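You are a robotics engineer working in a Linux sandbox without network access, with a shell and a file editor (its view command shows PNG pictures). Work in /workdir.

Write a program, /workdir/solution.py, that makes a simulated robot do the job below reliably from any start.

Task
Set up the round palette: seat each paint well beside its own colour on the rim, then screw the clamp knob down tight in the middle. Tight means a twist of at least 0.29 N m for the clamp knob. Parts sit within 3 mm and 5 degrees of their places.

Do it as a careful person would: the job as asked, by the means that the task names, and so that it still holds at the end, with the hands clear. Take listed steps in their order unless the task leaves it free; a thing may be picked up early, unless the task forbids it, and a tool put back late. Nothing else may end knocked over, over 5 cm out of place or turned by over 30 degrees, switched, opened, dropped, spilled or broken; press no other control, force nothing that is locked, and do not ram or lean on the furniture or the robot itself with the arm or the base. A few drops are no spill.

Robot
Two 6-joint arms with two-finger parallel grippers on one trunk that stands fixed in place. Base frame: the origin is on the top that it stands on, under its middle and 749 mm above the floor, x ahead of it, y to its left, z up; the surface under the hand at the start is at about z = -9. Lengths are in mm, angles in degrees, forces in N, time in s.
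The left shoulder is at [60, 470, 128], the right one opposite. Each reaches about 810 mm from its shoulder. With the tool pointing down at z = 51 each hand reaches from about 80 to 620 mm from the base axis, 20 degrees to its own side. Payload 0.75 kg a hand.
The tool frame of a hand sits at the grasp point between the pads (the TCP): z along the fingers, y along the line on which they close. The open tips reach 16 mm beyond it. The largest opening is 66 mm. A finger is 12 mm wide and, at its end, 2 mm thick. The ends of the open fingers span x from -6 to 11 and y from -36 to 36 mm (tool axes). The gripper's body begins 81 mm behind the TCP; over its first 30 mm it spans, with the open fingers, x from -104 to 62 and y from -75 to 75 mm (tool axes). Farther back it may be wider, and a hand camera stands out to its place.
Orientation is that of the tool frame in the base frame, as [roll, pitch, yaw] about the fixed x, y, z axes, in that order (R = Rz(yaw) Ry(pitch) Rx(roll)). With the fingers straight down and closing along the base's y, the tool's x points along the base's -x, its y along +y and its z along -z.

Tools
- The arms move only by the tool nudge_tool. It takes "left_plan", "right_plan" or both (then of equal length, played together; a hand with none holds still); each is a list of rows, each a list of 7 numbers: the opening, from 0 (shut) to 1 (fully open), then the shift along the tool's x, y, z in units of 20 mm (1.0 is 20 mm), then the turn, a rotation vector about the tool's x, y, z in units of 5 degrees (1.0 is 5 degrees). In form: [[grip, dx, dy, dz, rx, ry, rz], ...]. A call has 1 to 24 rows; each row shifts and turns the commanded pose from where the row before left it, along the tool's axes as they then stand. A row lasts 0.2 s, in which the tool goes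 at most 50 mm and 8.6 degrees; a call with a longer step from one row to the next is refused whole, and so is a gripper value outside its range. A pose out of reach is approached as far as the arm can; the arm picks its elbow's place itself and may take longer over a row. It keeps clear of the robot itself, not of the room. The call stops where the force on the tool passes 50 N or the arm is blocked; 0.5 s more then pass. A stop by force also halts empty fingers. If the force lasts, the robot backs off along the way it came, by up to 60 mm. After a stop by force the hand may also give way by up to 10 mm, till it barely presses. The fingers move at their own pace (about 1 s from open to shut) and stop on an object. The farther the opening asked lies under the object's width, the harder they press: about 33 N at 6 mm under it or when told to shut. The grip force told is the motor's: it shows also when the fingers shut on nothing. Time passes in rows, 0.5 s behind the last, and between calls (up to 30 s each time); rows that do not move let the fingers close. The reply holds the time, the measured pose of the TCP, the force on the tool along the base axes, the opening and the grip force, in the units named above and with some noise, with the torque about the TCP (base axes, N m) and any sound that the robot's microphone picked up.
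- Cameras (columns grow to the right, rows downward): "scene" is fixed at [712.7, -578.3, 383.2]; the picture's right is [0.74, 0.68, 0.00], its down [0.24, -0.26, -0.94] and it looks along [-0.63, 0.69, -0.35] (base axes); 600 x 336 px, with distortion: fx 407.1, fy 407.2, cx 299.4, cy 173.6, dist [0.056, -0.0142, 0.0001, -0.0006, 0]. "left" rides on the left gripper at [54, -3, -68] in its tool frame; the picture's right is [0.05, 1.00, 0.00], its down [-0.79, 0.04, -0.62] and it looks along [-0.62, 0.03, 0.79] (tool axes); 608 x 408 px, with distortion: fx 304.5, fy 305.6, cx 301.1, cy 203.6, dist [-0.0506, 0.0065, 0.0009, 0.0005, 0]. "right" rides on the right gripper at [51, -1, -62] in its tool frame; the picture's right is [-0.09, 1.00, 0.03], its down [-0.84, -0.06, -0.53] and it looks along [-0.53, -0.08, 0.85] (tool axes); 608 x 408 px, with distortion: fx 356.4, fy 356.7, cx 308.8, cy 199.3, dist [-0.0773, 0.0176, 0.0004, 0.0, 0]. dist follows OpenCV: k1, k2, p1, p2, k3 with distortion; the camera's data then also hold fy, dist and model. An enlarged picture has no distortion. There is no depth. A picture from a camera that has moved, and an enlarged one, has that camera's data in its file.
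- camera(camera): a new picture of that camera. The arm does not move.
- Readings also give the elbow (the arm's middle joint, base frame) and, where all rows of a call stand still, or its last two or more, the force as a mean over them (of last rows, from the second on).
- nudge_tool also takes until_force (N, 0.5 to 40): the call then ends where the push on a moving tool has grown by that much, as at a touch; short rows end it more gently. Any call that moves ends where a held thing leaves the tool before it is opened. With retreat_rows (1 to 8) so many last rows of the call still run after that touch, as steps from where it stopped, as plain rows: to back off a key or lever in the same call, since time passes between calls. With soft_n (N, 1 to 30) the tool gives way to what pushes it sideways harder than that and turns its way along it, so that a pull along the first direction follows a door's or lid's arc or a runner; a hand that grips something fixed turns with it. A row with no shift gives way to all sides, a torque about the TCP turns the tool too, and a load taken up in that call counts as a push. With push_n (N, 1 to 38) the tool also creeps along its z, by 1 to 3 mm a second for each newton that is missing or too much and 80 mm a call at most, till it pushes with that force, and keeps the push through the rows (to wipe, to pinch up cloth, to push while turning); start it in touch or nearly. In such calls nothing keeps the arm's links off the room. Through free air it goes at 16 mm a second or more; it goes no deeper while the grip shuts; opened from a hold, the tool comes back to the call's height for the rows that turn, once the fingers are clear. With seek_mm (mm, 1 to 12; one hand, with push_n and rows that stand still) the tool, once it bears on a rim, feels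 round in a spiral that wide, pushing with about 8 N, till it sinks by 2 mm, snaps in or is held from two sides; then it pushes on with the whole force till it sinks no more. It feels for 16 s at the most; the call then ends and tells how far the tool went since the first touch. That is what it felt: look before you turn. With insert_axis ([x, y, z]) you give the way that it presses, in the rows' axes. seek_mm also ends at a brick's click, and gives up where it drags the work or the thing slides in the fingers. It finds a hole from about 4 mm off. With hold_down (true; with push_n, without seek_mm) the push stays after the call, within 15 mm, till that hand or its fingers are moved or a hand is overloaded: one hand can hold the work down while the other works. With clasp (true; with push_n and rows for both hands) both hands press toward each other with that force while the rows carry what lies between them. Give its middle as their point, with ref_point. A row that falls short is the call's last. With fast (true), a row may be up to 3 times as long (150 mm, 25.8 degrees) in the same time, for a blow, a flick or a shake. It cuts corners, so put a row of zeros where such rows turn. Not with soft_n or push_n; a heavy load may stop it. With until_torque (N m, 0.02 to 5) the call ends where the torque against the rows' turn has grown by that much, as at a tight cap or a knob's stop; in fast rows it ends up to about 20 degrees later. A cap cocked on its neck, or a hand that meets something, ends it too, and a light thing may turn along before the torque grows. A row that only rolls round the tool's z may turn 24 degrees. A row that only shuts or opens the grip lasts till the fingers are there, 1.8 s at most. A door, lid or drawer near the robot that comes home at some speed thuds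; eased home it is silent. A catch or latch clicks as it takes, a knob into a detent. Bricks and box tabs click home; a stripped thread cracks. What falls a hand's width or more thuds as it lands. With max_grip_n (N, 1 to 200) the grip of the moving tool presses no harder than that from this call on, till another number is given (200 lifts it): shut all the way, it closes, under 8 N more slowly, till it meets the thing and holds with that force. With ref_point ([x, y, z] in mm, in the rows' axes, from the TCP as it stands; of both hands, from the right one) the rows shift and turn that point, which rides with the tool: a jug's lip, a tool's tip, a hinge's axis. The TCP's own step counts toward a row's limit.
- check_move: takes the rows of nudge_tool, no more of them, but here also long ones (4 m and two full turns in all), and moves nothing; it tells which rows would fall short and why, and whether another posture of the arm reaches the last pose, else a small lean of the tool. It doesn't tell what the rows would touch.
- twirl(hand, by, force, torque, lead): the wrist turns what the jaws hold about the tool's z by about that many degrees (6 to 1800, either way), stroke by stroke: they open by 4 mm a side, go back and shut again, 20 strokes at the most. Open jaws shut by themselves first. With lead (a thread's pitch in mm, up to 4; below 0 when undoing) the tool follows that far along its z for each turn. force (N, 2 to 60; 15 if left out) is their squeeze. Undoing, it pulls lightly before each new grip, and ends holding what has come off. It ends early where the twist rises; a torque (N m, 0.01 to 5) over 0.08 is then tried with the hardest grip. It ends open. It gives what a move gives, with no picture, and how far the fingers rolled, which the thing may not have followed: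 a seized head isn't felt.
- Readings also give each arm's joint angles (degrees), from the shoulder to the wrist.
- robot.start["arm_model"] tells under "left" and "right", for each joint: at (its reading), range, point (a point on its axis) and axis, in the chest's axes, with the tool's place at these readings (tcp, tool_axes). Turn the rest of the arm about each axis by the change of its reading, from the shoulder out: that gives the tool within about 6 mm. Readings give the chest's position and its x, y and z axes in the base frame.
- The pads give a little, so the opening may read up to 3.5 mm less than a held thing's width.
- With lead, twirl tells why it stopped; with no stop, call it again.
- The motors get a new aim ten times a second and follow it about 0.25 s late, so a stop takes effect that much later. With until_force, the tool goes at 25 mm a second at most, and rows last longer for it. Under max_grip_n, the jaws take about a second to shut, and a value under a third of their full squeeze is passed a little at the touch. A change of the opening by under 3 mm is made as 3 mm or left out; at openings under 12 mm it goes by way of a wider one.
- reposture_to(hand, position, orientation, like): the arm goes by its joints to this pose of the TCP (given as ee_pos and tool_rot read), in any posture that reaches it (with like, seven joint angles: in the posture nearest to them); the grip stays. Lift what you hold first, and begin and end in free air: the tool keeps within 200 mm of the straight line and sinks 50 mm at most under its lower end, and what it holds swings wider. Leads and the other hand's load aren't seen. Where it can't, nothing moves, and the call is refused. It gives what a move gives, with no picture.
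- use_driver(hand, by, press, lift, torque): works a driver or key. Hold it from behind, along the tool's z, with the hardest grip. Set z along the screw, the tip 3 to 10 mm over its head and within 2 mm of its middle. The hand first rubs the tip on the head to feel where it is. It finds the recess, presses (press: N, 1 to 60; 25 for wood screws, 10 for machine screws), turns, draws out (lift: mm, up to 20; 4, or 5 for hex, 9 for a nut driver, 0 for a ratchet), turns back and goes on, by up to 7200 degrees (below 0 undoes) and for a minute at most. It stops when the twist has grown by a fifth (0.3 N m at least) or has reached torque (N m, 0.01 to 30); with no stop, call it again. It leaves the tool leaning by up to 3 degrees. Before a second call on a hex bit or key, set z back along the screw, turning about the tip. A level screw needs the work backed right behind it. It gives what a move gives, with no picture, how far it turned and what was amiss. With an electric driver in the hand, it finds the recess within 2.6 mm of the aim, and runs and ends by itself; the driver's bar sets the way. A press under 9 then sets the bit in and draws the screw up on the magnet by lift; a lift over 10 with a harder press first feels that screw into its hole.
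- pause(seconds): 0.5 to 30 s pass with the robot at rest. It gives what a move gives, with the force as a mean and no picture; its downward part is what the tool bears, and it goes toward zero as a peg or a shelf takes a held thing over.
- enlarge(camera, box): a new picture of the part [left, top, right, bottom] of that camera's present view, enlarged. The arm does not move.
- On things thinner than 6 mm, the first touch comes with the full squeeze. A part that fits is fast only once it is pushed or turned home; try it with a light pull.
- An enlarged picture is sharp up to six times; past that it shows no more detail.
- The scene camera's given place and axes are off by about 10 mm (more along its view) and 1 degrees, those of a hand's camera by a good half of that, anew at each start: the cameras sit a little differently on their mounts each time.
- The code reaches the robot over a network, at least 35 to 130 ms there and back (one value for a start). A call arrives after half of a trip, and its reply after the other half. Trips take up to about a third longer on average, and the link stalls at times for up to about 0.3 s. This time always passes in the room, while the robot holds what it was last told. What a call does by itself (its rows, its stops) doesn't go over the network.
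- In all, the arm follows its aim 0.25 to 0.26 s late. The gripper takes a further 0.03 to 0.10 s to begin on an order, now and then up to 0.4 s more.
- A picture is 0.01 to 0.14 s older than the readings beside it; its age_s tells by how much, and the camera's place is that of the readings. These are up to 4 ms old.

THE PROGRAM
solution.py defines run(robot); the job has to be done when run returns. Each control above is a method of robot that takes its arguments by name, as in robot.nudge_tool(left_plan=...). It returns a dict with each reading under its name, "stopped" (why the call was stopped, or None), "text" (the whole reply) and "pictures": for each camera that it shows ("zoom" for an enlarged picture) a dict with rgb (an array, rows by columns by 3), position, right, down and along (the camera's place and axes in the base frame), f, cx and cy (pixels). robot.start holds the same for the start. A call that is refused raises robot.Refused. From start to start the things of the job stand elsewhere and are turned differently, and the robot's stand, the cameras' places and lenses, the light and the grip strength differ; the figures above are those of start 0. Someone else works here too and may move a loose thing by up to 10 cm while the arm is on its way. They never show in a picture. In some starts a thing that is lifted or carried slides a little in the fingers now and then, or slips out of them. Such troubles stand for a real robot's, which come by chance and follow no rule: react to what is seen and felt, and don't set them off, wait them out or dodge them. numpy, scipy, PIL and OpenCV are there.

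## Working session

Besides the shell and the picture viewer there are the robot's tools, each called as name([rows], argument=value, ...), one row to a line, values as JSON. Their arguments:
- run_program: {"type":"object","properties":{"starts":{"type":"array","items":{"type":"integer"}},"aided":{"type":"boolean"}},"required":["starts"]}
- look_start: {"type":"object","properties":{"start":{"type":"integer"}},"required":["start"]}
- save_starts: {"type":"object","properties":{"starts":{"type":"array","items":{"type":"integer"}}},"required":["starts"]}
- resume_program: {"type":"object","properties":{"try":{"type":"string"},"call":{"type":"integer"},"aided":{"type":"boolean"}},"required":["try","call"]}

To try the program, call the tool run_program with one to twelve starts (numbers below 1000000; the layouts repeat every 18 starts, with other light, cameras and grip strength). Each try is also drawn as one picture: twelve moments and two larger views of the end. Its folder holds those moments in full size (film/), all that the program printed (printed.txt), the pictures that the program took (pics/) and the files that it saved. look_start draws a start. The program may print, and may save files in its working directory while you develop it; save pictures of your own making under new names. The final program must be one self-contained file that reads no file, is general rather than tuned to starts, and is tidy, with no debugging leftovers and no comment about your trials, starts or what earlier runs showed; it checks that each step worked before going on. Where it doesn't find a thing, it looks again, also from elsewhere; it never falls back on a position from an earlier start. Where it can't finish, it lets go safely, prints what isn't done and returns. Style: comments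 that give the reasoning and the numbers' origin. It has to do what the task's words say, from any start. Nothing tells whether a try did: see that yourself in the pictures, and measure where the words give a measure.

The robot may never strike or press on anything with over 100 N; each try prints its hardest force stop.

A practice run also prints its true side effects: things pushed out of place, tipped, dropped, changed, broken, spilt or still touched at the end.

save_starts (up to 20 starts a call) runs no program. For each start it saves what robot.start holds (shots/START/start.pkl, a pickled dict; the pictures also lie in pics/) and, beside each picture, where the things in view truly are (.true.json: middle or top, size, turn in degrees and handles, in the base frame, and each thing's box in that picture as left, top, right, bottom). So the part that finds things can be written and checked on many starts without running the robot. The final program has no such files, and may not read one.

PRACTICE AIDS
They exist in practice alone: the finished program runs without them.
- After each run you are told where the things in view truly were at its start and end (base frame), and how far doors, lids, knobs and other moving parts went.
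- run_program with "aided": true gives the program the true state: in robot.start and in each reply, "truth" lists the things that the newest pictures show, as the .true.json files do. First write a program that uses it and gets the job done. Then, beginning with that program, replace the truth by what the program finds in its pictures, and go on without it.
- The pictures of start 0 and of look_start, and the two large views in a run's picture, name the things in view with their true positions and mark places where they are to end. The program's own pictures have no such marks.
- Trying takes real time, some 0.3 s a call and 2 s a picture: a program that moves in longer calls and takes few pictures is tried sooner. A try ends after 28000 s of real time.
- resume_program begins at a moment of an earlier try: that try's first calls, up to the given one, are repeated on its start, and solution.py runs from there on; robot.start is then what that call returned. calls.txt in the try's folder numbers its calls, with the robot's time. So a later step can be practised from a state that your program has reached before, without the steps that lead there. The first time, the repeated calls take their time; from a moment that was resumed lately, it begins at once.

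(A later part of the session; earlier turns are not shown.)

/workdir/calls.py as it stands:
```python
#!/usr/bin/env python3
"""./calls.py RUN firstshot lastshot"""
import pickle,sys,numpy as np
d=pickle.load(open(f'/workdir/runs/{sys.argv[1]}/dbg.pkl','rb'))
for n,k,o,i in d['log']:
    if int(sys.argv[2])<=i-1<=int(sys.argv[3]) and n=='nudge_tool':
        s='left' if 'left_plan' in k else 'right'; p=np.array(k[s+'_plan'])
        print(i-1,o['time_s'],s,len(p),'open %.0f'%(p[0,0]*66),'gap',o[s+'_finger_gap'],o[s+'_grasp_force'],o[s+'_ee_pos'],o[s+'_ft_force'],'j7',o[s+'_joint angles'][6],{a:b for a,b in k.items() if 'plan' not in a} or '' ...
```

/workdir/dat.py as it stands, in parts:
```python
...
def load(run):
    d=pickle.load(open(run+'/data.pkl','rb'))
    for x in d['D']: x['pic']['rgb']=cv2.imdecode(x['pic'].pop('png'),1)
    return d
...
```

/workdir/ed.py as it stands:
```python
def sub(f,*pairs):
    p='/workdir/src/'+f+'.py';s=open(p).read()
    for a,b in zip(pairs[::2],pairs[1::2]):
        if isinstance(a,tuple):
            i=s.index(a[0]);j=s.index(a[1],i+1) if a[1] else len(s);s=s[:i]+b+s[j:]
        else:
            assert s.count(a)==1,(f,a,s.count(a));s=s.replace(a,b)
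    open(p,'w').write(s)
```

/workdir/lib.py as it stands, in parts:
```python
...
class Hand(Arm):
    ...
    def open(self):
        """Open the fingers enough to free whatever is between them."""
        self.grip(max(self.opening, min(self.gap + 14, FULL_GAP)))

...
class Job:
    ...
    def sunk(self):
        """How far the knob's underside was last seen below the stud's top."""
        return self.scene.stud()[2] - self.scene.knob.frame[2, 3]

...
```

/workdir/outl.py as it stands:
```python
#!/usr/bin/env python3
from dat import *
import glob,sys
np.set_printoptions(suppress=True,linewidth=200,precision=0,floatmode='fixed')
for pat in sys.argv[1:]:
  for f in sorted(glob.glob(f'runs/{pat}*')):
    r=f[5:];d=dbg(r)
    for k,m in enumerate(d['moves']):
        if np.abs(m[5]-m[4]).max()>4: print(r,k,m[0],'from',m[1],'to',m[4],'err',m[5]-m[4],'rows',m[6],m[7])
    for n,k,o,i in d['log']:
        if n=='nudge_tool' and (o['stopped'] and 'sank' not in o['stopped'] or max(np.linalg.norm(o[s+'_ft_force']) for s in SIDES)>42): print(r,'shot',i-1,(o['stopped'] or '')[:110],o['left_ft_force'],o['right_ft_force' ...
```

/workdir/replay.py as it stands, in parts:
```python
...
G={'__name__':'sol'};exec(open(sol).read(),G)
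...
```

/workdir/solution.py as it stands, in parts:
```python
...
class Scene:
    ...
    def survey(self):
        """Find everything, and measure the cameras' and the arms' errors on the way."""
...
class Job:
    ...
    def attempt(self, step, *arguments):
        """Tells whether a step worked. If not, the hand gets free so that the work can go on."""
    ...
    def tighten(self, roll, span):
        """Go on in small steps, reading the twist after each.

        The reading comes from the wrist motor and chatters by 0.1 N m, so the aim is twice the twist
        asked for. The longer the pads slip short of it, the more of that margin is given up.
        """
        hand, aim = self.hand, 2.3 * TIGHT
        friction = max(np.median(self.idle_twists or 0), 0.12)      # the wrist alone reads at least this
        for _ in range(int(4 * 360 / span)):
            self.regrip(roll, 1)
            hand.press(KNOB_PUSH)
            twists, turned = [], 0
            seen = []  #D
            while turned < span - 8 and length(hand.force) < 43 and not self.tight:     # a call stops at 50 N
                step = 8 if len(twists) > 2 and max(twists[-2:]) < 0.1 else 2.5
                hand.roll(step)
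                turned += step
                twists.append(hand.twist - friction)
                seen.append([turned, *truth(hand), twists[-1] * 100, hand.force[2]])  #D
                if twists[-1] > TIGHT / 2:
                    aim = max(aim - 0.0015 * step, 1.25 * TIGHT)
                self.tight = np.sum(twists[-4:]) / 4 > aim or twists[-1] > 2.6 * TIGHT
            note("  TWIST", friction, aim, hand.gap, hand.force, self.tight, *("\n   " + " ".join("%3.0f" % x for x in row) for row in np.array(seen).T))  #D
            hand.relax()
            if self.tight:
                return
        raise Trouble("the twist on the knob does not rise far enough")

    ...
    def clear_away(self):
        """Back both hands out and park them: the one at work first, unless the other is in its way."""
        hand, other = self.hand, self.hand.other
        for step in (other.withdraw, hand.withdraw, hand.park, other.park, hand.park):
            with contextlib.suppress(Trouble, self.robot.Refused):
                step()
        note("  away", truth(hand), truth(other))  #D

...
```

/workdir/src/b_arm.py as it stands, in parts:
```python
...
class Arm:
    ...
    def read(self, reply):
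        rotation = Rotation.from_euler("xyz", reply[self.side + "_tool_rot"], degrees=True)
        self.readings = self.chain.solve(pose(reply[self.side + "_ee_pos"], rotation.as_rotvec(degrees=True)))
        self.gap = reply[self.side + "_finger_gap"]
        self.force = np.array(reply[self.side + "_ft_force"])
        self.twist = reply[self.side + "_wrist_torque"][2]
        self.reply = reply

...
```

```bash
cd /workdir; cp -r src src_047; cat > tw.py <<'E'
#!/usr/bin/env python3
"""last twist go of each try: knob turn, net twist"""
import glob,re,sys,numpy as np
for f in sorted(glob.glob(f'/workdir/runs/{sys.argv[1]}_*/notes.txt')):
    L=open(f).read();G=re.findall(r'TWIST (\S+) (\S+) .*\n(.*)\n(.*)\n(.*)\n(.*)\n(.*)',L)
    if not G: print(f,'none');continue
    t=[x for g in G for x in g[5].split()+['|']];i=next((k for k,x in enumerate(t) if x!='|' and int(x)>14),0)
    print(f.split('/')[3],'goes',len(G),'strokes',L.count('stroke'),'pulls',L.count('K pull'),'fr',G[-1][0],'aim',G[-1][1],*re.findall(r'END (.*)',L),*re.findall(r'away (\[.*?\])',L)[-1:],'\n   ',' '.join(t[max(0,i-2):][-60:]))
E
chmod +x tw.py; ./tw.py 047; ./outl.py 047 | cut -c1-160 | head -30
```

```text
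047_start0 goes 3 strokes 20 pulls 1 fr 0.15 aim 0.58 [236.0, -66.0] [235.0, -66.0] 
    -5 8 32 36 34 18 24 27 38 52 36 46 52 43 43 54 42 50 44 34 30 72 76 |
047_start1 goes 3 strokes 18 pulls 1 fr 0.14 aim 0.52 [266.0, -34.0] [266.0, -34.0] 
    -2 5 29 20 16 17 19 7 7 11 33 26 30 18 15 | 8 22 26 36 46 40 55 48 50 60 44 40 56 56 50 45 30 28 30 38 29 29 26 22 38 65 42 53 52 |
047_start10 goes 1 strokes 23 pulls 1 fr 0.12 aim 0.64 [50.0, -7.0] [50.0, -7.0] 
    -1 6 43 56 74 74 85 |
047_start2 goes 2 strokes 19 pulls 2 fr 0.17 aim 0.59 [208.0, -84.0] [208.0, -84.0] 
    -3 12 21 | 3 -1 24 18 35 39 50 48 57 58 57 61 47 51 51 45 33 34 51 61 80 |
047_start7 goes 2 strokes 19 pulls 2 fr 0.15 aim 0.49 [78.0, -80.0] [78.0, -80.0] 
    -4 -2 36 4 4 18 19 23 43 47 | 30 34 36 31 27 20 24 23 17 31 49 39 30 54 57 57 42 52 35 41 33 54 39 56 57 39 55 50 13 32 6 37 20 32 57 31 69 45 |
047_start9 goes 2 strokes 15 pulls 1 fr 0.12 aim 0.60 [277.0, 106.0] [277.0, 106.0] 
    -1 4 24 15 24 40 38 43 52 38 54 58 40 71 52 57 62 |
047_start1 78 right from [ 45.   3. 122.  -0.  56. -24.] to [68. 29. 78. -3. 82. 71.] err [-16. -21.  29.   2. -14. -67.] rows 15 [ 2.  2. -0.]
047_start1 shot 46 stopped in row 5 (right hand): the held thing left the tool; the commanded pose is now the measured one [1.2, 0.2, 0.2] [0.5, -0.6, 0.6]
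047_start1 shot 51 stopped in row 6 (right hand): the held thing left the tool; the commanded pose is now the measured one [0.2, -0.8, 0.8] [1.5, 1.8, -0.2]
047_start10 131 right from [ 77.  55.  31. -12.  96.  96.] to [ 78.  57.  22. -12. 103.  95.] err [ 0.  3. -6. -0.  3. -1.] rows 2 [-2. -6. -1.]
047_start10 shot 48 stopped in row 5 (right hand): the held thing left the tool; the commanded pose is now the measured one [1.5, 0.6, 0.5] [0.0, 2.3, -0.2]
047_start2 121 right from [ 72.  58.  30. -12.  94. 100.] to [ 73.  59.  21. -12. 101.  99.] err [ 0.  4. -7. -0.  3. -1.] rows 2 [-2. -8.  0.]
```

View /workdir/runs/047_start1/film.png

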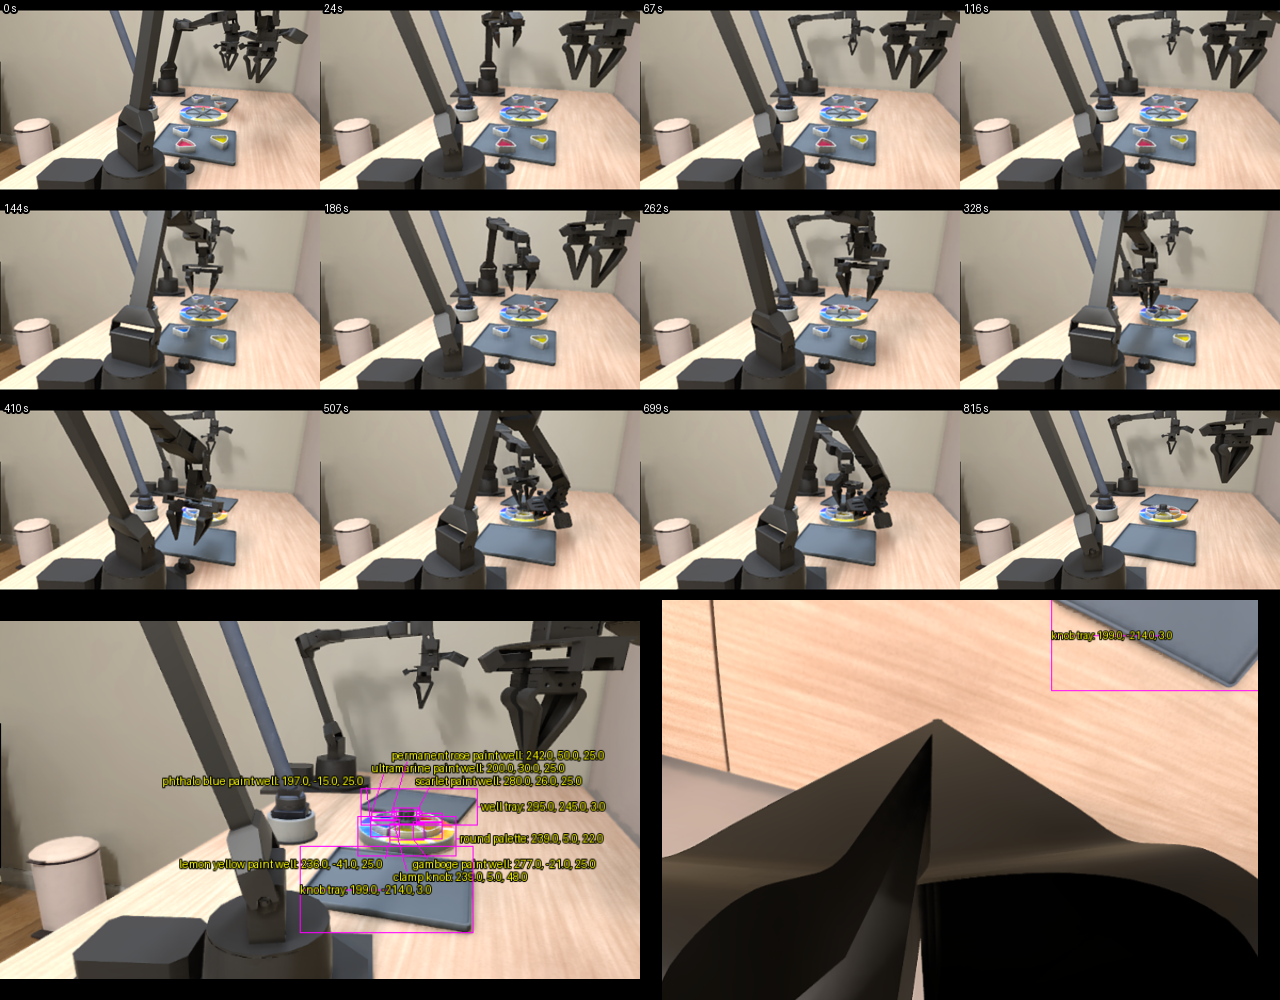

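```bash
cd /workdir && cat > zmap.py <<'E'
#!/usr/bin/env python3
"""angles (pal-knob, unwrapped so that the last is in 0..360) at which the knob's rounded true heights step down"""
import pickle,sys,glob,numpy as np
def series(r):
    d=pickle.load(open(r+'/dbg.pkl','rb'));S=[]
    for n,k,o,i in d['log']:
        t={x['name']:x for x in o.get('truth',[])}
        if n!='nudge_tool' or 'round palette' not in t or 'clamp knob' not in t: continue
        p,q=t['round palette'],t['clamp knob']
        if np.hypot(*(np.array(p['centre'][:2])-q['centre'][:2]))>2.5 or q['foot_top_z'][0]>p['foot_top_z'][1]+1: continue
        s='left' if 'left_plan' in k else 'right';roll=np.array(k[s+'_plan'])[:,6].sum()*5*(k[s+'_plan'][0][0]==0)
        a=p['yaw']-q['yaw']
        if S: a=S[-1][0]+roll/2+(a-S[-1][0]-roll/2+180)%360-180
        S.append([a,q['centre'][2],*q['foot_top_z'],o[s+'_wrist_torque'][2],o[s+'_ft_force'][2],k[s+'_plan'][0][0]==0 and o[s+'_finger_gap']>20,q['tilt']])
    return np.array(S)
if __name__=='__main__':
  for pat in sys.argv[1:]:
   for r in sorted(glob.glob('/workdir/runs/'+pat)):
    try: S=series(r)
    except Exception as e: continue
    if len(S)<20: continue
    a=S[:,0]-S[:,0].max()//360*360;up=np.arange(len(a))<=a.argmax()
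    on=next((x for x,t,g,u in zip(a,S[:,4],S[:,6],up) if t>0.3 and g and u and x>a.max()-200),np.nan)
    out=[]
    for c in (1,2,3):
        m=(a>a[0]+100)|(a.max()-a[0]<700);z=S[m,c]+(a[m]-a.max())*1.25/360
        out.append('%.2f..%.2f'%(z.max()-.5,z.min()+.5))
    print(r[-12:].strip('s/'),'first %5.0f onset %4.0f max %4.0f'%(a[0],on,a.max()),'peak %.2f'%S[S[:,6]>0,4].max(),'z at max',*out,'tilt',S[-1,7])
E
chmod +x zmap.py; for s in 7 9 2 0 6 "[13458]" 10; do ./zmap.py "0[1-4]?_start$s"; done
```

```text
027_start7 first    50 onset   69 max   77 peak 1.15 z at max 44.50..45.32 32.50..33.32 56.50..57.32 tilt 0.0
046_start7 first -1831 onset  nan max  334 peak 0.23 z at max 45.90..45.36 33.68..33.24 58.03..57.44 tilt 0.0
047_start7 first -2194 onset   24 max   83 peak 0.84 z at max 45.35..44.99 33.14..32.97 57.55..57.07 tilt 0.0
023_start9 first -1681 onset  nan max  249 peak 0.17 z at max 41.70..42.00 30.56..30.62 53.25..53.32 tilt 0.0
030_start9 first   247 onset  247 max  307 peak 0.95 z at max 41.50..42.28 30.50..31.28 52.50..53.28 tilt 0.0
031_start9 first   247 onset  249 max  285 peak 0.83 z at max 41.50..42.36 30.50..31.36 52.50..53.36 tilt 0.0
032_start9 first -1693 onset  226 max  230 peak 1.01 z at max 41.72..42.02 30.60..30.65 53.27..53.34 tilt 0.0
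033_start9 first   247 onset  248 max  278 peak 0.87 z at max 41.50..42.39 30.50..31.39 52.50..53.39 tilt 0.0
034_start9 first     4 onset  nan max  209 peak 0.28 z at max 41.79..42.28 30.50..30.79 53.37..53.40 tilt 0.0
035_start9 first     4 onset  214 max  229 peak 0.83 z at max 41.72..42.41 30.50..30.72 52.72..53.41 tilt 0.0
036_start9 first     4 onset  226 max  230 peak 0.54 z at max 41.72..42.34 30.50..30.72 52.72..53.34 tilt 0.0
037_start9 first    21 onset  247 max  264 peak 0.60 z at max 41.66..42.26 30.50..30.65 52.66..53.26 tilt 0.0
038_start9 first   247 onset  248 max  295 peak 0.95 z at max 41.50..42.33 30.50..31.33 52.50..53.33 tilt 0.0
042_start9 first    21 onset  250 max  262 peak 0.45 z at max 41.66..42.07 30.50..30.66 53.22..53.24 tilt 0.0
047_start9 first -1681 onset  245 max  278 peak 0.83 z at max 42.06..41.84 30.50..30.43 53.14..53.16 tilt 0.0
026_start2 first   214 onset  215 max  245 peak 0.54 z at max 36.50..37.31 26.50..27.31 47.50..48.31 tilt 0.0
028_start2 first   214 onset  nan max  214 peak -0.07 z at max 36.50..37.31 26.50..27.31 47.50..48.31 tilt 0.0
029_start2 first   214 onset  217 max  258 peak 0.89 z at max 36.50..37.35 26.50..27.35 47.50..48.35 tilt 0.0
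032_start2 first -1770 onset  nan max  211 peak 0.71 z at max 37.11..37.01 26.50..26.60 47.72..48.01 tilt 0.0
046_start2 first -1770 onset  nan max  115 peak 0.22 z at max 37.77..37.31 26.77..26.67 49.14..48.31 tilt 0.0
047_start2 first -1770 onset  199 max  208 peak 0.97 z at max 37.77..37.00 26.77..26.37 48.61..48.00 tilt 0.0
016_start0 first -2006 onset  nan max  188 peak 0.21 z at max 40.09..40.38 28.50..29.00 51.48..51.38 tilt 0.0
046_start0 first -1994 onset  nan max    3 peak 0.21 z at max 41.09..40.77 29.50..29.43 53.09..52.09 tilt 0.0
047_start0 first -1994 onset  204 max  237 peak 0.90 z at max 40.00..39.95 28.68..28.61 51.35..51.27 tilt 0.0
044_start6 first   314 onset  nan max  323 peak 0.16 z at max 59.50..51.45 47.50..39.48 71.50..62.45 tilt 2.0
045_start6 first -2564 onset   40 max   91 peak 0.76 z at max 42.03..41.74 31.03..30.74 53.06..52.74 tilt 0.0
046_start6 first -2565 onset   22 max   83 peak 0.74 z at max 42.25..41.81 31.04..30.81 53.82..52.81 tilt 0.0
044_start5 first    95 onset  nan max  118 peak 0.15 z at max 59.50..49.42 46.50..37.46 71.50..60.42 tilt 2.0
045_start3 first -1809 onset  174 max  209 peak 0.75 z at max 48.48..48.33 36.48..36.44 60.48..60.25 tilt 0.0
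045_start5 first -2428 onset  131 max  165 peak 0.82 z at max 42.02..40.02 30.02..28.58 54.02..51.37 tilt 0.0
045_start8 first -1900 onset  256 max  275 peak 0.78 z at max 38.06..37.84 27.03..26.84 49.48..48.84 tilt 0.0
046_start1 first -1797 onset  nan max  163 peak 0.22 z at max 48.52..48.36 36.57..36.43 60.48..60.31 tilt 0.0
046_start4 first -1677 onset  129 max  129 peak 0.91 z at max 43.44..43.09 32.44..32.09 54.44..53.75 tilt 0.0
047_start1 first -1798 onset  220 max  269 peak 0.79 z at max 48.14..48.01 36.14..36.04 60.14..59.93 tilt 0.0
047_start10 first -2363 onset   42 max   50 peak 0.97 z at max 46.91..46.94 35.55..35.50 58.46..58.38 tilt 0.0
```

```bash
cd /workdir && cat build.py | head -30; cat > src/exp_bare2.py <<'E'
def _run(robot):
    job = Job(robot)
    job.clear_away()
    job.scene.survey()
    job.attempt(job.clamp)
    job.clear_away()
E
./build.py dev exp_bare2 && sed -i 's/step = 8 if len/step = 4 if len/' solution.py && tail -8 solution.py
cat > ang.py <<'E'
#!/usr/bin/env python3
"""true knob angle : twist reading x100, for the single-row rolls of the last 100 deg"""
from zmap import *
for pat in sys.argv[1:]:
   for r in sorted(glob.glob('/workdir/runs/'+pat)):
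    S=series(r);a=S[:,0]-S[:,0].max()//360*360
    m=(a>a.max()-85)&(S[:,6]>0)&(S[:,5]>15);B={}
    for x,t in zip(a[m],S[m,4]): B.setdefault(int((x-a.max())//-4*-4+a.max()),[]).append(t)
    print(r[-12:].strip('s/'),'first %d |'%a[0],' '.join('%d:%d'%(k,100*max(v)) for k,v in sorted(B.items())))
E
chmod +x ang.py; ./ang.py "046_start[46]" "047_*" "045_*"
```

```text
#!/usr/bin/env python3
"""./build.py -> lib.py ; ./build.py dev -> solution.py with #D lines ; ./build.py final -> stripped ; ./build.py exp_x -> dev + src/exp_x.py"""
import sys,glob
parts=sorted(glob.glob('/workdir/src/[a-z]_*.py'))
txt='\n\n'.join(open(p).read() for p in parts)
open('/workdir/lib.py','w').write(txt)
for a in sys.argv[1:]:
    if a=='final': txt=''.join(l for l in txt.splitlines(True) if not l.rstrip().endswith('#D'))
    else: txt+='\n\n'+open(f'/workdir/src/{a}.py').read()
if len(sys.argv)>1: open('/workdir/solution.py','w').write(txt)


def _run(robot):
    job = Job(robot)
    job.clear_away()
    job.scene.survey()
    job.attempt(job.clamp)
    job.clear_away()
046_start4 first -1677 | 49:14 57:9 65:12 73:8 81:12 89:12 97:9 105:11 113:9 117:11 125:17 129:91
046_start6 first -2565 | 7:15 15:16 23:36 27:17 31:22 35:26 39:28 43:42 47:47 51:59 55:48 59:56 63:42 67:47 71:59 75:62 79:61 83:74
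047_start0 first -1994 | 157:13 165:14 173:14 181:11 185:13 189:14 197:23 205:47 209:51 213:32 217:42 221:66 225:66 229:69 233:65 237:90
047_start1 first -1798 | 193:12 201:25 205:17 213:19 221:43 225:34 229:33 233:47 237:60 241:69 245:64 249:74 253:70 257:64 261:52 265:79 269:67
047_start10 first -2363 | 14:17 18:14 22:16 30:11 38:18 42:55 46:86 50:97
047_start2 first -1770 | 128:11 136:6 144:10 152:10 160:9 168:10 176:16 184:11 192:14 200:41 204:56 208:97
047_start7 first -2194 | 3:13 11:11 19:13 27:51 31:19 39:34 43:38 47:62 51:51 55:39 59:64 63:72 67:72 71:69 75:72 79:70 83:84
047_start9 first -1681 | 198:7 206:13 214:13 218:10 226:9 234:11 242:16 246:36 250:36 254:52 258:55 262:64 266:70 270:52 274:83 278:74
045_start3 first -1809 | 129:19 137:17 145:19 153:21 161:20 169:26 173:30 177:33 181:36 185:34 189:41 193:44 197:45 201:55 205:71 209:75
045_start5 first -2428 | 85:17 93:18 101:18 109:15 117:16 125:9 133:36 137:18 145:50 149:31 153:50 157:77 161:66 165:82
045_start6 first -2564 | 15:14 23:26 27:17 35:25 39:30 43:38 47:51 51:49 55:44 59:52 63:50 67:64 71:76 75:66 79:66 83:67 87:62 91:71
045_start8 first -1900 | 195:13 199:20 203:23 207:21 215:22 219:23 223:18 231:20 239:21 247:20 255:28 259:50 263:56 267:46 271:76 275:78
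```

run_program(starts=[4,6,9,10], aided=true)

```text
start 4: the program ran to its end; ended at 482 s after 359 calls; force stops 0; side effects: none; picture: runs/048_start4/film.png
truly, at the start (base frame, mm): round palette middle [232.0, -61.0, 19.0], turned -106.0 degrees; scarlet paint well middle [191.0, -231.0, 13.0], turned -156.0 degrees; gamboge paint well middle [226.0, 135.0, 13.0], turned 101.0 degrees; lemon yellow paint well middle [317.0, -240.0, 13.0], turned -7.0 degrees; phthalo blue paint well middle [278.0, 225.0, 13.0], turned 153.0 degrees; ultramarine paint well middle [257.0, -315.0, 13.0], turned -5.0 degrees; permanent rose paint well middle [304.0, 132.0, 13.0], turned -43.0 degrees; clamp knob middle [181.0, -329.0, 14.0], turned 144.0 degrees; well tray middle [286.0, 178.0, 3.0], turned -89.0 degrees; knob tray middle [258.0, -275.0, 3.0], turned -87.0 degrees
truly, at the end (base frame, mm): round palette middle [232.0, -63.0, 19.0], turned -106.0 degrees; scarlet paint well middle [191.0, -231.0, 13.0], turned -156.0 degrees; gamboge paint well middle [226.0, 135.0, 13.0], turned 101.0 degrees; lemon yellow paint well middle [317.0, -240.0, 13.0], turned -7.0 degrees; phthalo blue paint well middle [278.0, 225.0, 13.0], turned 153.0 degrees; ultramarine paint well middle [256.0, -315.0, 13.0], turned -5.0 degrees; permanent rose paint well middle [304.0, 132.0, 13.0], turned -43.0 degrees; clamp knob middle [232.0, -63.0, 43.0], turned 142.0 degrees; knob tray middle [258.0, -275.0, 3.0], turned -87.0 degrees; well tray middle [286.0, 178.0, 3.0], turned -89.0 degrees

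start 6: the program ran to its end; ended at 532 s after 368 calls; force stops 0; side effects: none; picture: runs/048_start6/film.png
truly, at the start (base frame, mm): round palette middle [241.0, 9.0, 18.0], turned -74.0 degrees; scarlet paint well middle [353.0, -172.0, 11.0], turned -100.0 degrees; gamboge paint well middle [207.0, -183.0, 11.0], turned 147.0 degrees; lemon yellow paint well middle [307.0, 232.0, 11.0], turned -142.0 degrees; phthalo blue paint well middle [155.0, 197.0, 11.0], turned -58.0 degrees; ultramarine paint well middle [224.0, 301.0, 11.0], turned 95.0 degrees; permanent rose paint well middle [329.0, -263.0, 11.0], turned 124.0 degrees; clamp knob middle [251.0, -361.0, 6.0], turned -71.0 degrees; well tray middle [223.0, 246.0, 1.0], turned -80.0 degrees; knob tray middle [274.0, -210.0, 1.0], turned -81.0 degrees
truly, at the end (base frame, mm): round palette middle [244.0, 11.0, 18.0], turned -80.0 degrees; scarlet paint well middle [353.0, -172.0, 11.0], turned -100.0 degrees; gamboge paint well middle [207.0, -183.0, 11.0], turned 147.0 degrees; lemon yellow paint well middle [307.0, 232.0, 11.0], turned -142.0 degrees; phthalo blue paint well middle [155.0, 197.0, 11.0], turned -58.0 degrees; ultramarine paint well middle [224.0, 301.0, 11.0], turned 95.0 degrees; permanent rose paint well middle [329.0, -263.0, 11.0], turned 124.0 degrees; clamp knob middle [244.0, 11.0, 42.0], turned 144.0 degrees; well tray middle [223.0, 246.0, 1.0], turned -80.0 degrees; knob tray middle [274.0, -210.0, 1.0], turned -81.0 degrees

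start 9: the program ran to its end; ended at 437 s after 295 calls; force stops 0; side effects: none; picture: runs/048_start9/film.png
truly, at the start (base frame, mm): round palette middle [176.0, 40.0, 17.0], turned 106.0 degrees; scarlet paint well middle [90.0, 200.0, 10.0], turned 40.0 degrees; gamboge paint well middle [304.0, -137.0, 10.0], turned -31.0 degrees; lemon yellow paint well middle [148.0, 322.0, 10.0], turned -2.0 degrees; phthalo blue paint well middle [16.0, -94.0, 4.0], turned -82.0 degrees; ultramarine paint well middle [224.0, -240.0, 10.0], turned 140.0 degrees; permanent rose paint well middle [196.0, 221.0, 10.0], turned -137.0 degrees; clamp knob middle [219.0, 340.0, 11.0], turned 32.0 degrees; well tray middle [240.0, -196.0, 0.0], turned 91.0 degrees; knob tray middle [139.0, 265.0, 0.0], turned 99.0 degrees
truly, at the end (base frame, mm): round palette middle [176.0, 46.0, 17.0], turned 105.0 degrees; scarlet paint well middle [90.0, 200.0, 10.0], turned 40.0 degrees; gamboge paint well middle [304.0, -137.0, 10.0], turned -31.0 degrees; lemon yellow paint well middle [148.0, 323.0, 10.0], turned -2.0 degrees; phthalo blue paint well middle [16.0, -94.0, 4.0], turned -82.0 degrees; ultramarine paint well middle [224.0, -240.0, 10.0], turned 140.0 degrees; permanent rose paint well middle [196.0, 221.0, 10.0], turned -137.0 degrees; clamp knob middle [176.0, 46.0, 42.0], turned -130.0 degrees; knob tray middle [139.0, 265.0, 0.0], turned 99.0 degrees; well tray middle [240.0, -196.0, 0.0], turned 91.0 degrees

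start 10: the program ran to its end; ended at 515 s after 379 calls; force stops 0; side effects: none; picture: runs/048_start10/film.png
truly, at the start (base frame, mm): round palette middle [230.0, 70.0, 22.0], turned -5.0 degrees; scarlet paint well middle [235.0, -130.0, 14.0], turned -93.0 degrees; gamboge paint well middle [235.0, 270.0, 14.0], turned 76.0 degrees; lemon yellow paint well middle [141.0, -131.0, 14.0], turned 70.0 degrees; phthalo blue paint well middle [529.0, 51.0, 9.0], turned -54.0 degrees; ultramarine paint well middle [316.0, 338.0, 14.0], turned 75.0 degrees; permanent rose paint well middle [194.0, -245.0, 14.0], turned 164.0 degrees; clamp knob middle [102.0, -206.0, 15.0], turned -173.0 degrees; knob tray middle [190.0, -180.0, 4.0], turned -100.0 degrees; well tray middle [293.0, 291.0, 4.0], turned -100.0 degrees
truly, at the end (base frame, mm): round palette middle [233.0, 66.0, 22.0], turned -8.0 degrees; scarlet paint well middle [235.0, -130.0, 14.0], turned -93.0 degrees; gamboge paint well middle [235.0, 270.0, 14.0], turned 76.0 degrees; lemon yellow paint well middle [141.0, -131.0, 14.0], turned 70.0 degrees; phthalo blue paint well middle [529.0, 51.0, 9.0], turned -54.0 degrees; ultramarine paint well middle [316.0, 338.0, 14.0], turned 75.0 degrees; permanent rose paint well middle [194.0, -245.0, 14.0], turned 164.0 degrees; clamp knob middle [233.0, 66.0, 47.0], turned -56.0 degrees; well tray middle [293.0, 291.0, 4.0], turned -100.0 degrees; knob tray middle [190.0, -180.0, 4.0], turned -100.0 degrees
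```

```bash
cd /workdir && ./ang.py "048_*" "032_*" 036_start9 2>&1; ./zmap.py "048_*"; grep -h "K \|== the" runs/048_*/notes.txt runs/046_start[46]/notes.txt runs/047_start{9,10}/notes.txt | grep -v well | cut -c1-100
```

```text
048_start10 first -2364 | -35:10 -31:11 -27:14 -23:10 -19:12 -15:16 -7:14 -3:12 1:14 5:12 9:11 13:12 17:14 21:14 25:15 29:21 33:23 37:28 41:28 45:28 49:92
048_start4 first -1689 | 28:9 32:12 36:4 40:5 44:3 48:4 52:11 56:7 60:5 64:5 68:8 72:8 76:5 80:9 84:9 88:7 92:17 96:16 100:16 104:20 108:24 112:98
048_start6 first -2567 | 60:-4 64:10 68:17 72:11 76:14 80:16 84:11 88:13 92:12 96:9 100:9 104:19 108:14 112:14 116:22 120:26 124:35 128:41 132:37 136:103
048_start9 first -1688 | 176:0 180:10 184:13 188:10 192:13 196:11 200:11 204:9 208:14 212:19 216:19 220:21 224:27 228:34 232:39 236:130
032_start2 first -1770 | 211:71
032_start9 first -1693 | 226:38 230:101
036_start9 first 4 | 
048_start10 first -2364 onset   46 max   49 peak 0.92 z at max 47.09..46.97 35.57..35.48 58.49..58.33 tilt 0.0
048_start4 first -1689 onset  nan max  112 peak 0.98 z at max 43.77..43.11 32.77..32.36 54.77..53.77 tilt 0.0
048_start6 first -2567 onset  123 max  136 peak 1.03 z at max 44.95..42.23 33.63..31.23 57.91..53.23 tilt 0.0
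048_start9 first -1688 onset  228 max  236 peak 1.30 z at max 42.34..41.95 30.60..30.74 54.34..53.29 tilt 0.0
[17] == the clamp knob right 24.65 [-0.0 -1.4 27.3] lean 12.00 pocket None spare 348.15 61.26
[24]   K [ 0.2 -0.2 -0.7] 0.32 [-3.2 -4.0  3.2]
[26]   K pull 1.87 1.85 0.38 [ -4.7 -21.6  -8.5]
[17] == the clamp knob right 0.30 [ 1.0  1.7 25.8] lean 0.00 pocket None spare 385.75 135.67
[25]   K [-0.1  0.1 -3.5] 0.13 [ 0.5 -3.9  4.2]
[27]   K pull 4.27 4.30 1.38 [ -2.6  -7.7 -10.6]
[17] == the clamp knob right 0.14 [ 1.7  1.0 25.9] lean 0.00 pocket None spare 368.96 77.50
[25]   K [0.2 0.5 1.7] 0.70 [2.5 4.0 8.8]
[27]   K pull -0.52 -0.16 2.97 [ -3.0  -6.8 -11.3]
[17] == the clamp knob left 0.11 [ 1.7 -1.0 26.1] lean 0.00 pocket None spare 372.88 137.95
[25]   K [-0.2  0.2 -2.6] 0.20 [ 0.3 -0.5  3.8]
[27]   K pull 3.37 3.26 0.97 [ -2.7   9.4 -12.3]
[75] == the clamp knob right 0.24 [ 1.0  1.7 25.8] lean 0.00 pocket None spare 385.32 135.99
[83]   K [-0.1  0.2 -0.9] 0.34 [-1.9 -1.8  7.2]
[85]   K pull 4.10 4.08 -0.10 [ -0.3  -0.9 -11.6]
[73] == the clamp knob right 0.14 [ 1.7  1.0 25.9] lean 0.00 pocket None spare 368.99 79.97
[80]   K [-0.2 -0.8 -0.4] 0.23 [-2.4 -5.7  2.1]
[82]   K pull 1.27 1.40 1.03 [ -4.6  -9.8 -14.7]
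[78] == the clamp knob left 0.11 [ 1.7 -1.0 26.1] lean 0.00 pocket None spare 372.76 138.21
[86]   K [ 0.0  0.0 -3.2] 0.16 [ 0.4 -1.3  5.5]
[88]   K pull 3.89 3.72 -0.03 [ -3.8   8.4 -13.6]
[77] == the clamp knob right 24.66 [-0.0 -1.4 27.3] lean 12.00 pocket None spare 350.22 56.69
[86]   K [ 0.1 -0.7 -1.5] 0.14 [0.6 1.4 6.6]
[88]   K pull 1.91 1.93 0.15 [ -5.1 -20.3  -6.6]
```

```bash
cd /workdir; python3 - <<'E'
from zmap import *
for r in ('037_start9','042_start9','023_start9','036_start9','035_start9'):
    S=series('/workdir/runs/'+r);a=S[:,0]-S[:,0].max()//360*360;up=np.arange(len(a))<=a.argmax()
    m=(a>180)&(S[:,6]>0)
    print(r,' '.join('%d:%d'%(x,100*t) for x,t in zip(a[m&up],S[m&up,4]))[:700],'fz',np.median(S[m&up,5]))
    print('   back',' '.join('%d:%d'%(x,100*t) for x,t in zip(a[m&~up],S[m&~up,4]))[:500])
E
```

```text
037_start9 197:8 195:5 195:3 197:14 199:14 201:16 202:14 205:8 207:12 209:11 211:13 213:14 214:11 217:14 219:12 221:14 223:10 225:11 226:15 229:13 230:18 233:14 234:11 236:16 239:16 240:16 242:17 244:26 246:22 247:31 249:27 251:30 252:38 254:39 256:47 258:50 260:57 262:60 264:54 fz 25.5
   back 
042_start9 182:9 186:14 190:12 194:12 198:10 202:9 205:19 210:10 214:13 218:11 222:11 226:10 229:18 233:13 237:15 241:17 245:23 248:20 250:31 252:34 254:36 256:44 258:43 259:44 260:45 262:34 fz 0.9
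   back 
023_start9 198:9 249:-26 fz 4.05
   back 
036_start9 185:6 185:10 187:12 189:16 191:11 193:12 195:7 197:9 199:10 201:6 203:13 205:16 206:19 208:15 210:18 212:21 214:19 216:21 218:28 220:28 222:26 224:28 226:32 227:31 229:54 229:53 230:51 fz 2.3
   back 230:53 230:47 230:49 229:53 230:51 229:44 230:44 230:41 230:36 230:31 230:26
035_start9 203:13 208:14 208:10 208:23 208:16 209:22 209:16 210:23 210:18 211:18 211:22 212:24 212:26 213:30 213:27 214:32 214:30 215:28 215:34 216:27 216:35 217:31 217:33 218:35 218:33 219:36 219:33 220:35 220:37 221:35 221:37 222:37 222:34 223:35 223:40 224:37 224:36 225:37 225:36 226:33 226:28 227:38 227:40 228:32 228:32 229:30 fz 29.5
   back 229:32 229:60 229:59 229:83 229:72 229:6 228:-26 226:-30 224:-30 222:-28 220:-28 218:-28 216:-22
```

```bash
cd /workdir; ./calls.py 047_start10 131 131 | tail -8 | cut -c1-140; grep "hold \|rolls" runs/047*/notes.txt | cut -c1-130; grep -E "^\[(4[5-9]|5[0-4])\]" runs/047_start1/notes.txt | grep -v SITS| cut -c1-140;  grep -E " K " runs/047_start[27]/notes.txt | cut -c1-120
```

```text
runs/047_start0/notes.txt:[89]   hold right 292.54 [-2.1 -2.7 21.9] [-0.1  0.4 -1.0 -0.2 -0.1 -0.3]
runs/047_start0/notes.txt:[89]   rolls -160.00 -57.24
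runs/047_start1/notes.txt:[95]   hold right 294.58 [ 1.6  1.7 22.1] [-0.1 -1.0 -0.4  0.4  0.1 -0.1]
runs/047_start1/notes.txt:[95]   rolls 56.59 160.00
runs/047_start10/notes.txt:[89]   hold right 297.77 [-1.0  2.2 20.2] [ 0.6 -0.2  0.1 -0.2  0.2  0.2]
runs/047_start10/notes.txt:[89]   rolls 55.70 160.00
runs/047_start2/notes.txt:[92]   hold right 292.95 [ 1.2  2.7 20.1] [ 1.2 -0.6  0.4  0.1  0.1  0.2]
runs/047_start2/notes.txt:[92]   rolls -160.00 -54.44
runs/047_start7/notes.txt:[90]   hold right 301.51 [ 1.3  1.1 22.0] [ 0.5  0.1 -0.6 -0.1 -0.1 -0.5]
runs/047_start7/notes.txt:[90]   rolls 43.93 160.00
runs/047_start9/notes.txt:[89]   hold right 302.32 [ 2.7  0.8 23.0] [-0.6 -0.2 -1.4 -0.0  0.4 -0.2]
runs/047_start9/notes.txt:[89]   rolls 43.19 160.00
[45]   spot the lemon yellow well [-1.1 -1.6  1.6  0.2 -0.0 -0.3] 0.98 0.78 2
[46]   spot the lemon yellow well [ 0.3 -0.1 -0.1  0.2  0.2  0.1] 0.98 0.77 2
[46]   at [-0.2 -0.1  0.2  0.0 -0.1  0.2] [2.5 0.1 3.1]
[46] TROUBLE the right arm did not get there: stopped in row 5 (right hand): the held thing left the tool; the commanded pose is now the mea
[47]   spot the lemon yellow well [  1.7   0.3 -26.0   0.1   0.9  -1.2] 0.93 1.00 21
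[48]   palette [-0.4 -0.5 -0.7 -0.0 -0.0 -0.1] 0.87 0.62
[48] == the lemon yellow well right 2.08 [24.2  3.3  8.8] lean 0.00 pocket 4 spare 267.02 142.67
[49]   spot the lemon yellow well [-0.3  0.4  0.0  0.1 -0.2 -0.4] 0.98 0.73 2
[50]   spot the lemon yellow well [ 0.2 -0.0  0.2  0.2  0.3  0.2] 0.95 0.76 2
[50]   at [ 0.3 -0.8 -1.5 -0.2  0.1 -0.0] [ 0.5 -0.5  2.3]
[51]   held [ 0.3 -0.1  0.4  0.0  0.1  0.3] 0.99 0.53 3.10 [-0.2 -1.4 -5.5]
[51] TROUBLE the right arm did not get there: stopped in row 6 (right hand): the held thing left the tool; the commanded pose is now the mea
[52]   spot the lemon yellow well [ 35.0 -27.2 -68.9   8.6 -13.0  21.3] 0.97 0.61 6
[53]   palette [ 0.2 -0.1  0.2  0.0 -0.0  0.0] 0.88 0.61
[53] == the phthalo blue well right 1.91 [24.2 -3.3  8.8] lean 0.00 pocket 3 spare 258.85 126.55
[54]   spot the phthalo blue well [ 0.2 -0.1  1.0 -0.2 -0.3  0.1] 0.99 0.85 2
runs/047_start2/notes.txt:[82]   K [1.3 0.3 0.9] 0.43 [1.8 1.0 2.5]
runs/047_start2/notes.txt:[84]   K pull -4.04 -13.13 8.25 [ -5.6 -14.5  -2.6]
runs/047_start2/notes.txt:[88]   K [ 0.3 -0.5  0.9] 0.32 [-0.3 -1.2  3.5]
runs/047_start2/notes.txt:[91]   K pull 2.78 2.74 -0.24 [ -6.9 -18.9   0.7]
runs/047_start7/notes.txt:[81]   K [ 1.5  1.5 -0.3] 0.72 [0.6 2.0 4.4]
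runs/047_start7/notes.txt:[83]   K pull 0.26 -6.75 7.59 [ 2.3  9.0 -1.6]
runs/047_start7/notes.txt:[86]   K [-1.0  1.4 -0.3] 0.53 [ 0.3 -2.7  5.8]
runs/047_start7/notes.txt:[89]   K pull 3.00 2.96 0.40 [ -1.8 -11.1 -10.5]
```

```bash
cd /workdir && ./calls.py 047_start10 0 999 | tail -14 | cut -c1-140; python3 - <<'E'
import pickle
d=pickle.load(open('/workdir/runs/047_start10/dbg.pkl','rb'))
L=[x for x in d['log'] if x[0]=='nudge_tool' and 'right_plan' in x[1] and len(x[1]['right_plan'])==2][-1]
print([l for l in L[2]['text'].splitlines() if not l.startswith(('left','chest','truth'))]); print([t for t in L[2]['truth'] if 'clamp' in t['name']])
E
```

```text
113 724.1 left 1 open 0 gap 27.5 32.7 [228.3, 67.9, 52.8] [0.9, -5.1, 31.3] j7 -90.1  
113 724.9 left 1 open 0 gap 27.5 33.3 [228.3, 68.0, 52.8] [-1.1, -1.8, 30.7] j7 -92.1  
113 725.6 left 1 open 0 gap 27.3 33.1 [228.5, 68.2, 52.7] [-0.6, -2.1, 31.6] j7 -94.4  
113 726.4 left 1 open 0 gap 27.3 32.7 [229.1, 68.6, 52.8] [-0.5, -2.3, 30.5] j7 -97.0  
113 727.2 left 1 open 0 gap 27.3 33.6 [229.2, 68.6, 52.9] [0.6, -3.0, 16.9] j7 -97.1  
113 727.9 left 1 open 0 gap 27.3 32.8 [229.2, 68.6, 53.0] [-2.9, 5.8, 0.6] j7 -97.2  
113 728.7 right 1 open 0 gap 0.0 23.3 [275.1, -11.7, 35.7] [-1.1, -2.1, 13.7] j7 85.6  
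113 729.5 right 1 open 0 gap 0.0 24.2 [275.0, -11.6, 35.6] [0.7, 0.7, 6.1] j7 85.6  
113 731.4 right 7 open 0 gap 0.0 24.3 [302.6, -66.9, 112.9] [-0.1, 0.2, -3.8] j7 88.0  
113 732.4 left 1 open 42 gap 41.1 0.0 [229.1, 69.1, 53.1] [0.1, -0.2, 7.2] j7 -97.3  
113 734.4 left 7 open 42 gap 41.4 0.1 [228.9, 66.4, 152.4] [0.3, -0.4, -3.2] j7 -97.6  
113 739.8 left 24 open 42 gap 41.4 0.2 [328.7, 413.8, 243.3] [5.1, -1.6, 0.6] j7 -7.2  
113 740.7 left 2 open 42 gap 41.4 0.0 [325.8, 422.2, 248.7] [0.5, -0.4, -3.9] j7 -2.1  
113 745.0 right 18 open 0 gap 0.0 24.1 [306.9, -431.1, 248.5] [-0.4, 2.1, -5.0] j7 0.1  
['time_s: 399.3', 'right_ee_pos: [231.5, 71.4, 96.7]', 'right_tool_rot: [-176.9, 12.7, 159.2]', 'right_ft_force: [-2.0, -6.2, -0.6]', 'right_wrist_torque: [0.07, -0.01, -0.06]', 'right_finger_gap: 41.8', 'right_grasp_force: 0.2', 'right_joint angles: [76.7, 61.0, 0.0, 15.5, -12.7, 107.9, 94.3]', 'right_elbow: [126.9, -186.9, 220.9]', "right joints allow a turn about the tool's z of: [80.0, -270.0]"]
[{'name': 'clamp knob', 'centre': [232.0, 74.0, 55.0], 'size': [52.0, 52.0, 23.0], 'yaw': 87.0, 'tilt': 0, 'foot_top_z': [43.0, 66.0]}]
```

```bash
cd /workdir && python3 - <<'E'
from ed import sub
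sub('i_job','if self.sunk() > sunk - 1.5:','if self.sunk() > max(sunk, 0) - 1.5:')
E
./build.py dev; ls runs/047_start1; cat > ok.py <<'E'
#!/usr/bin/env python3
"""./ok.py RUN : errors of the last true places (aided runs)"""
import pickle,sys,glob,numpy as np
for r in sorted(glob.glob(f'/workdir/runs/{sys.argv[1]}_*')):
    d=pickle.load(open(r+'/dbg.pkl','rb'));T={}
    for n,k,o,i in d['log']: T.update({x['name']:x for x in o.get('truth',[])})
    p=T['round palette'];s=p['size'][0]/190;E=[]
    for k,c in enumerate(('scarlet','gamboge','lemon yellow','phthalo blue','ultramarine','permanent rose')):
        w=T[c+' paint well'];y=p['yaw']-30-60*k;a=np.radians(y+90)
        E.append([np.hypot(*(np.array(w['centre'][:2])-p['centre'][:2]-43.6*s*np.array([np.cos(a),np.sin(a)]))),w['centre'][2]-p['centre'][2]-3*s,(w['yaw']-y+180)%360-180,w['tilt']])
    q=T['clamp knob'];print(r[14:],'worst well xy,z,yaw,tilt',np.abs(E).max(0).round(1),'knob',(np.array(q['centre'])-p['centre']-[0,0,25*s]).round(1))
E
chmod +x ok.py; ./ok.py 047
```

```text
calls.txt
dbg.pkl
film
film.png
notes.txt
pics
printed.txt
solution.py
047_start0 worst well xy,z,yaw,tilt [1.4 0.  1.  0. ] knob [0.  0.  0.4]
047_start1 worst well xy,z,yaw,tilt [1.5 0.1 1.  0. ] knob [0.  0.  0.1]
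047_start10 worst well xy,z,yaw,tilt [1.5 0.  1.  0. ] knob [0.  0.  0.3]
047_start2 worst well xy,z,yaw,tilt [1.6 0.8 0.  0. ] knob [ 0.   0.  -0.3]
047_start7 worst well xy,z,yaw,tilt [2.1 0.2 0.  0. ] knob [0.  0.  0.7]
047_start9 worst well xy,z,yaw,tilt [1.5 0.  0.  0. ] knob [0.  0.  0.4]
```

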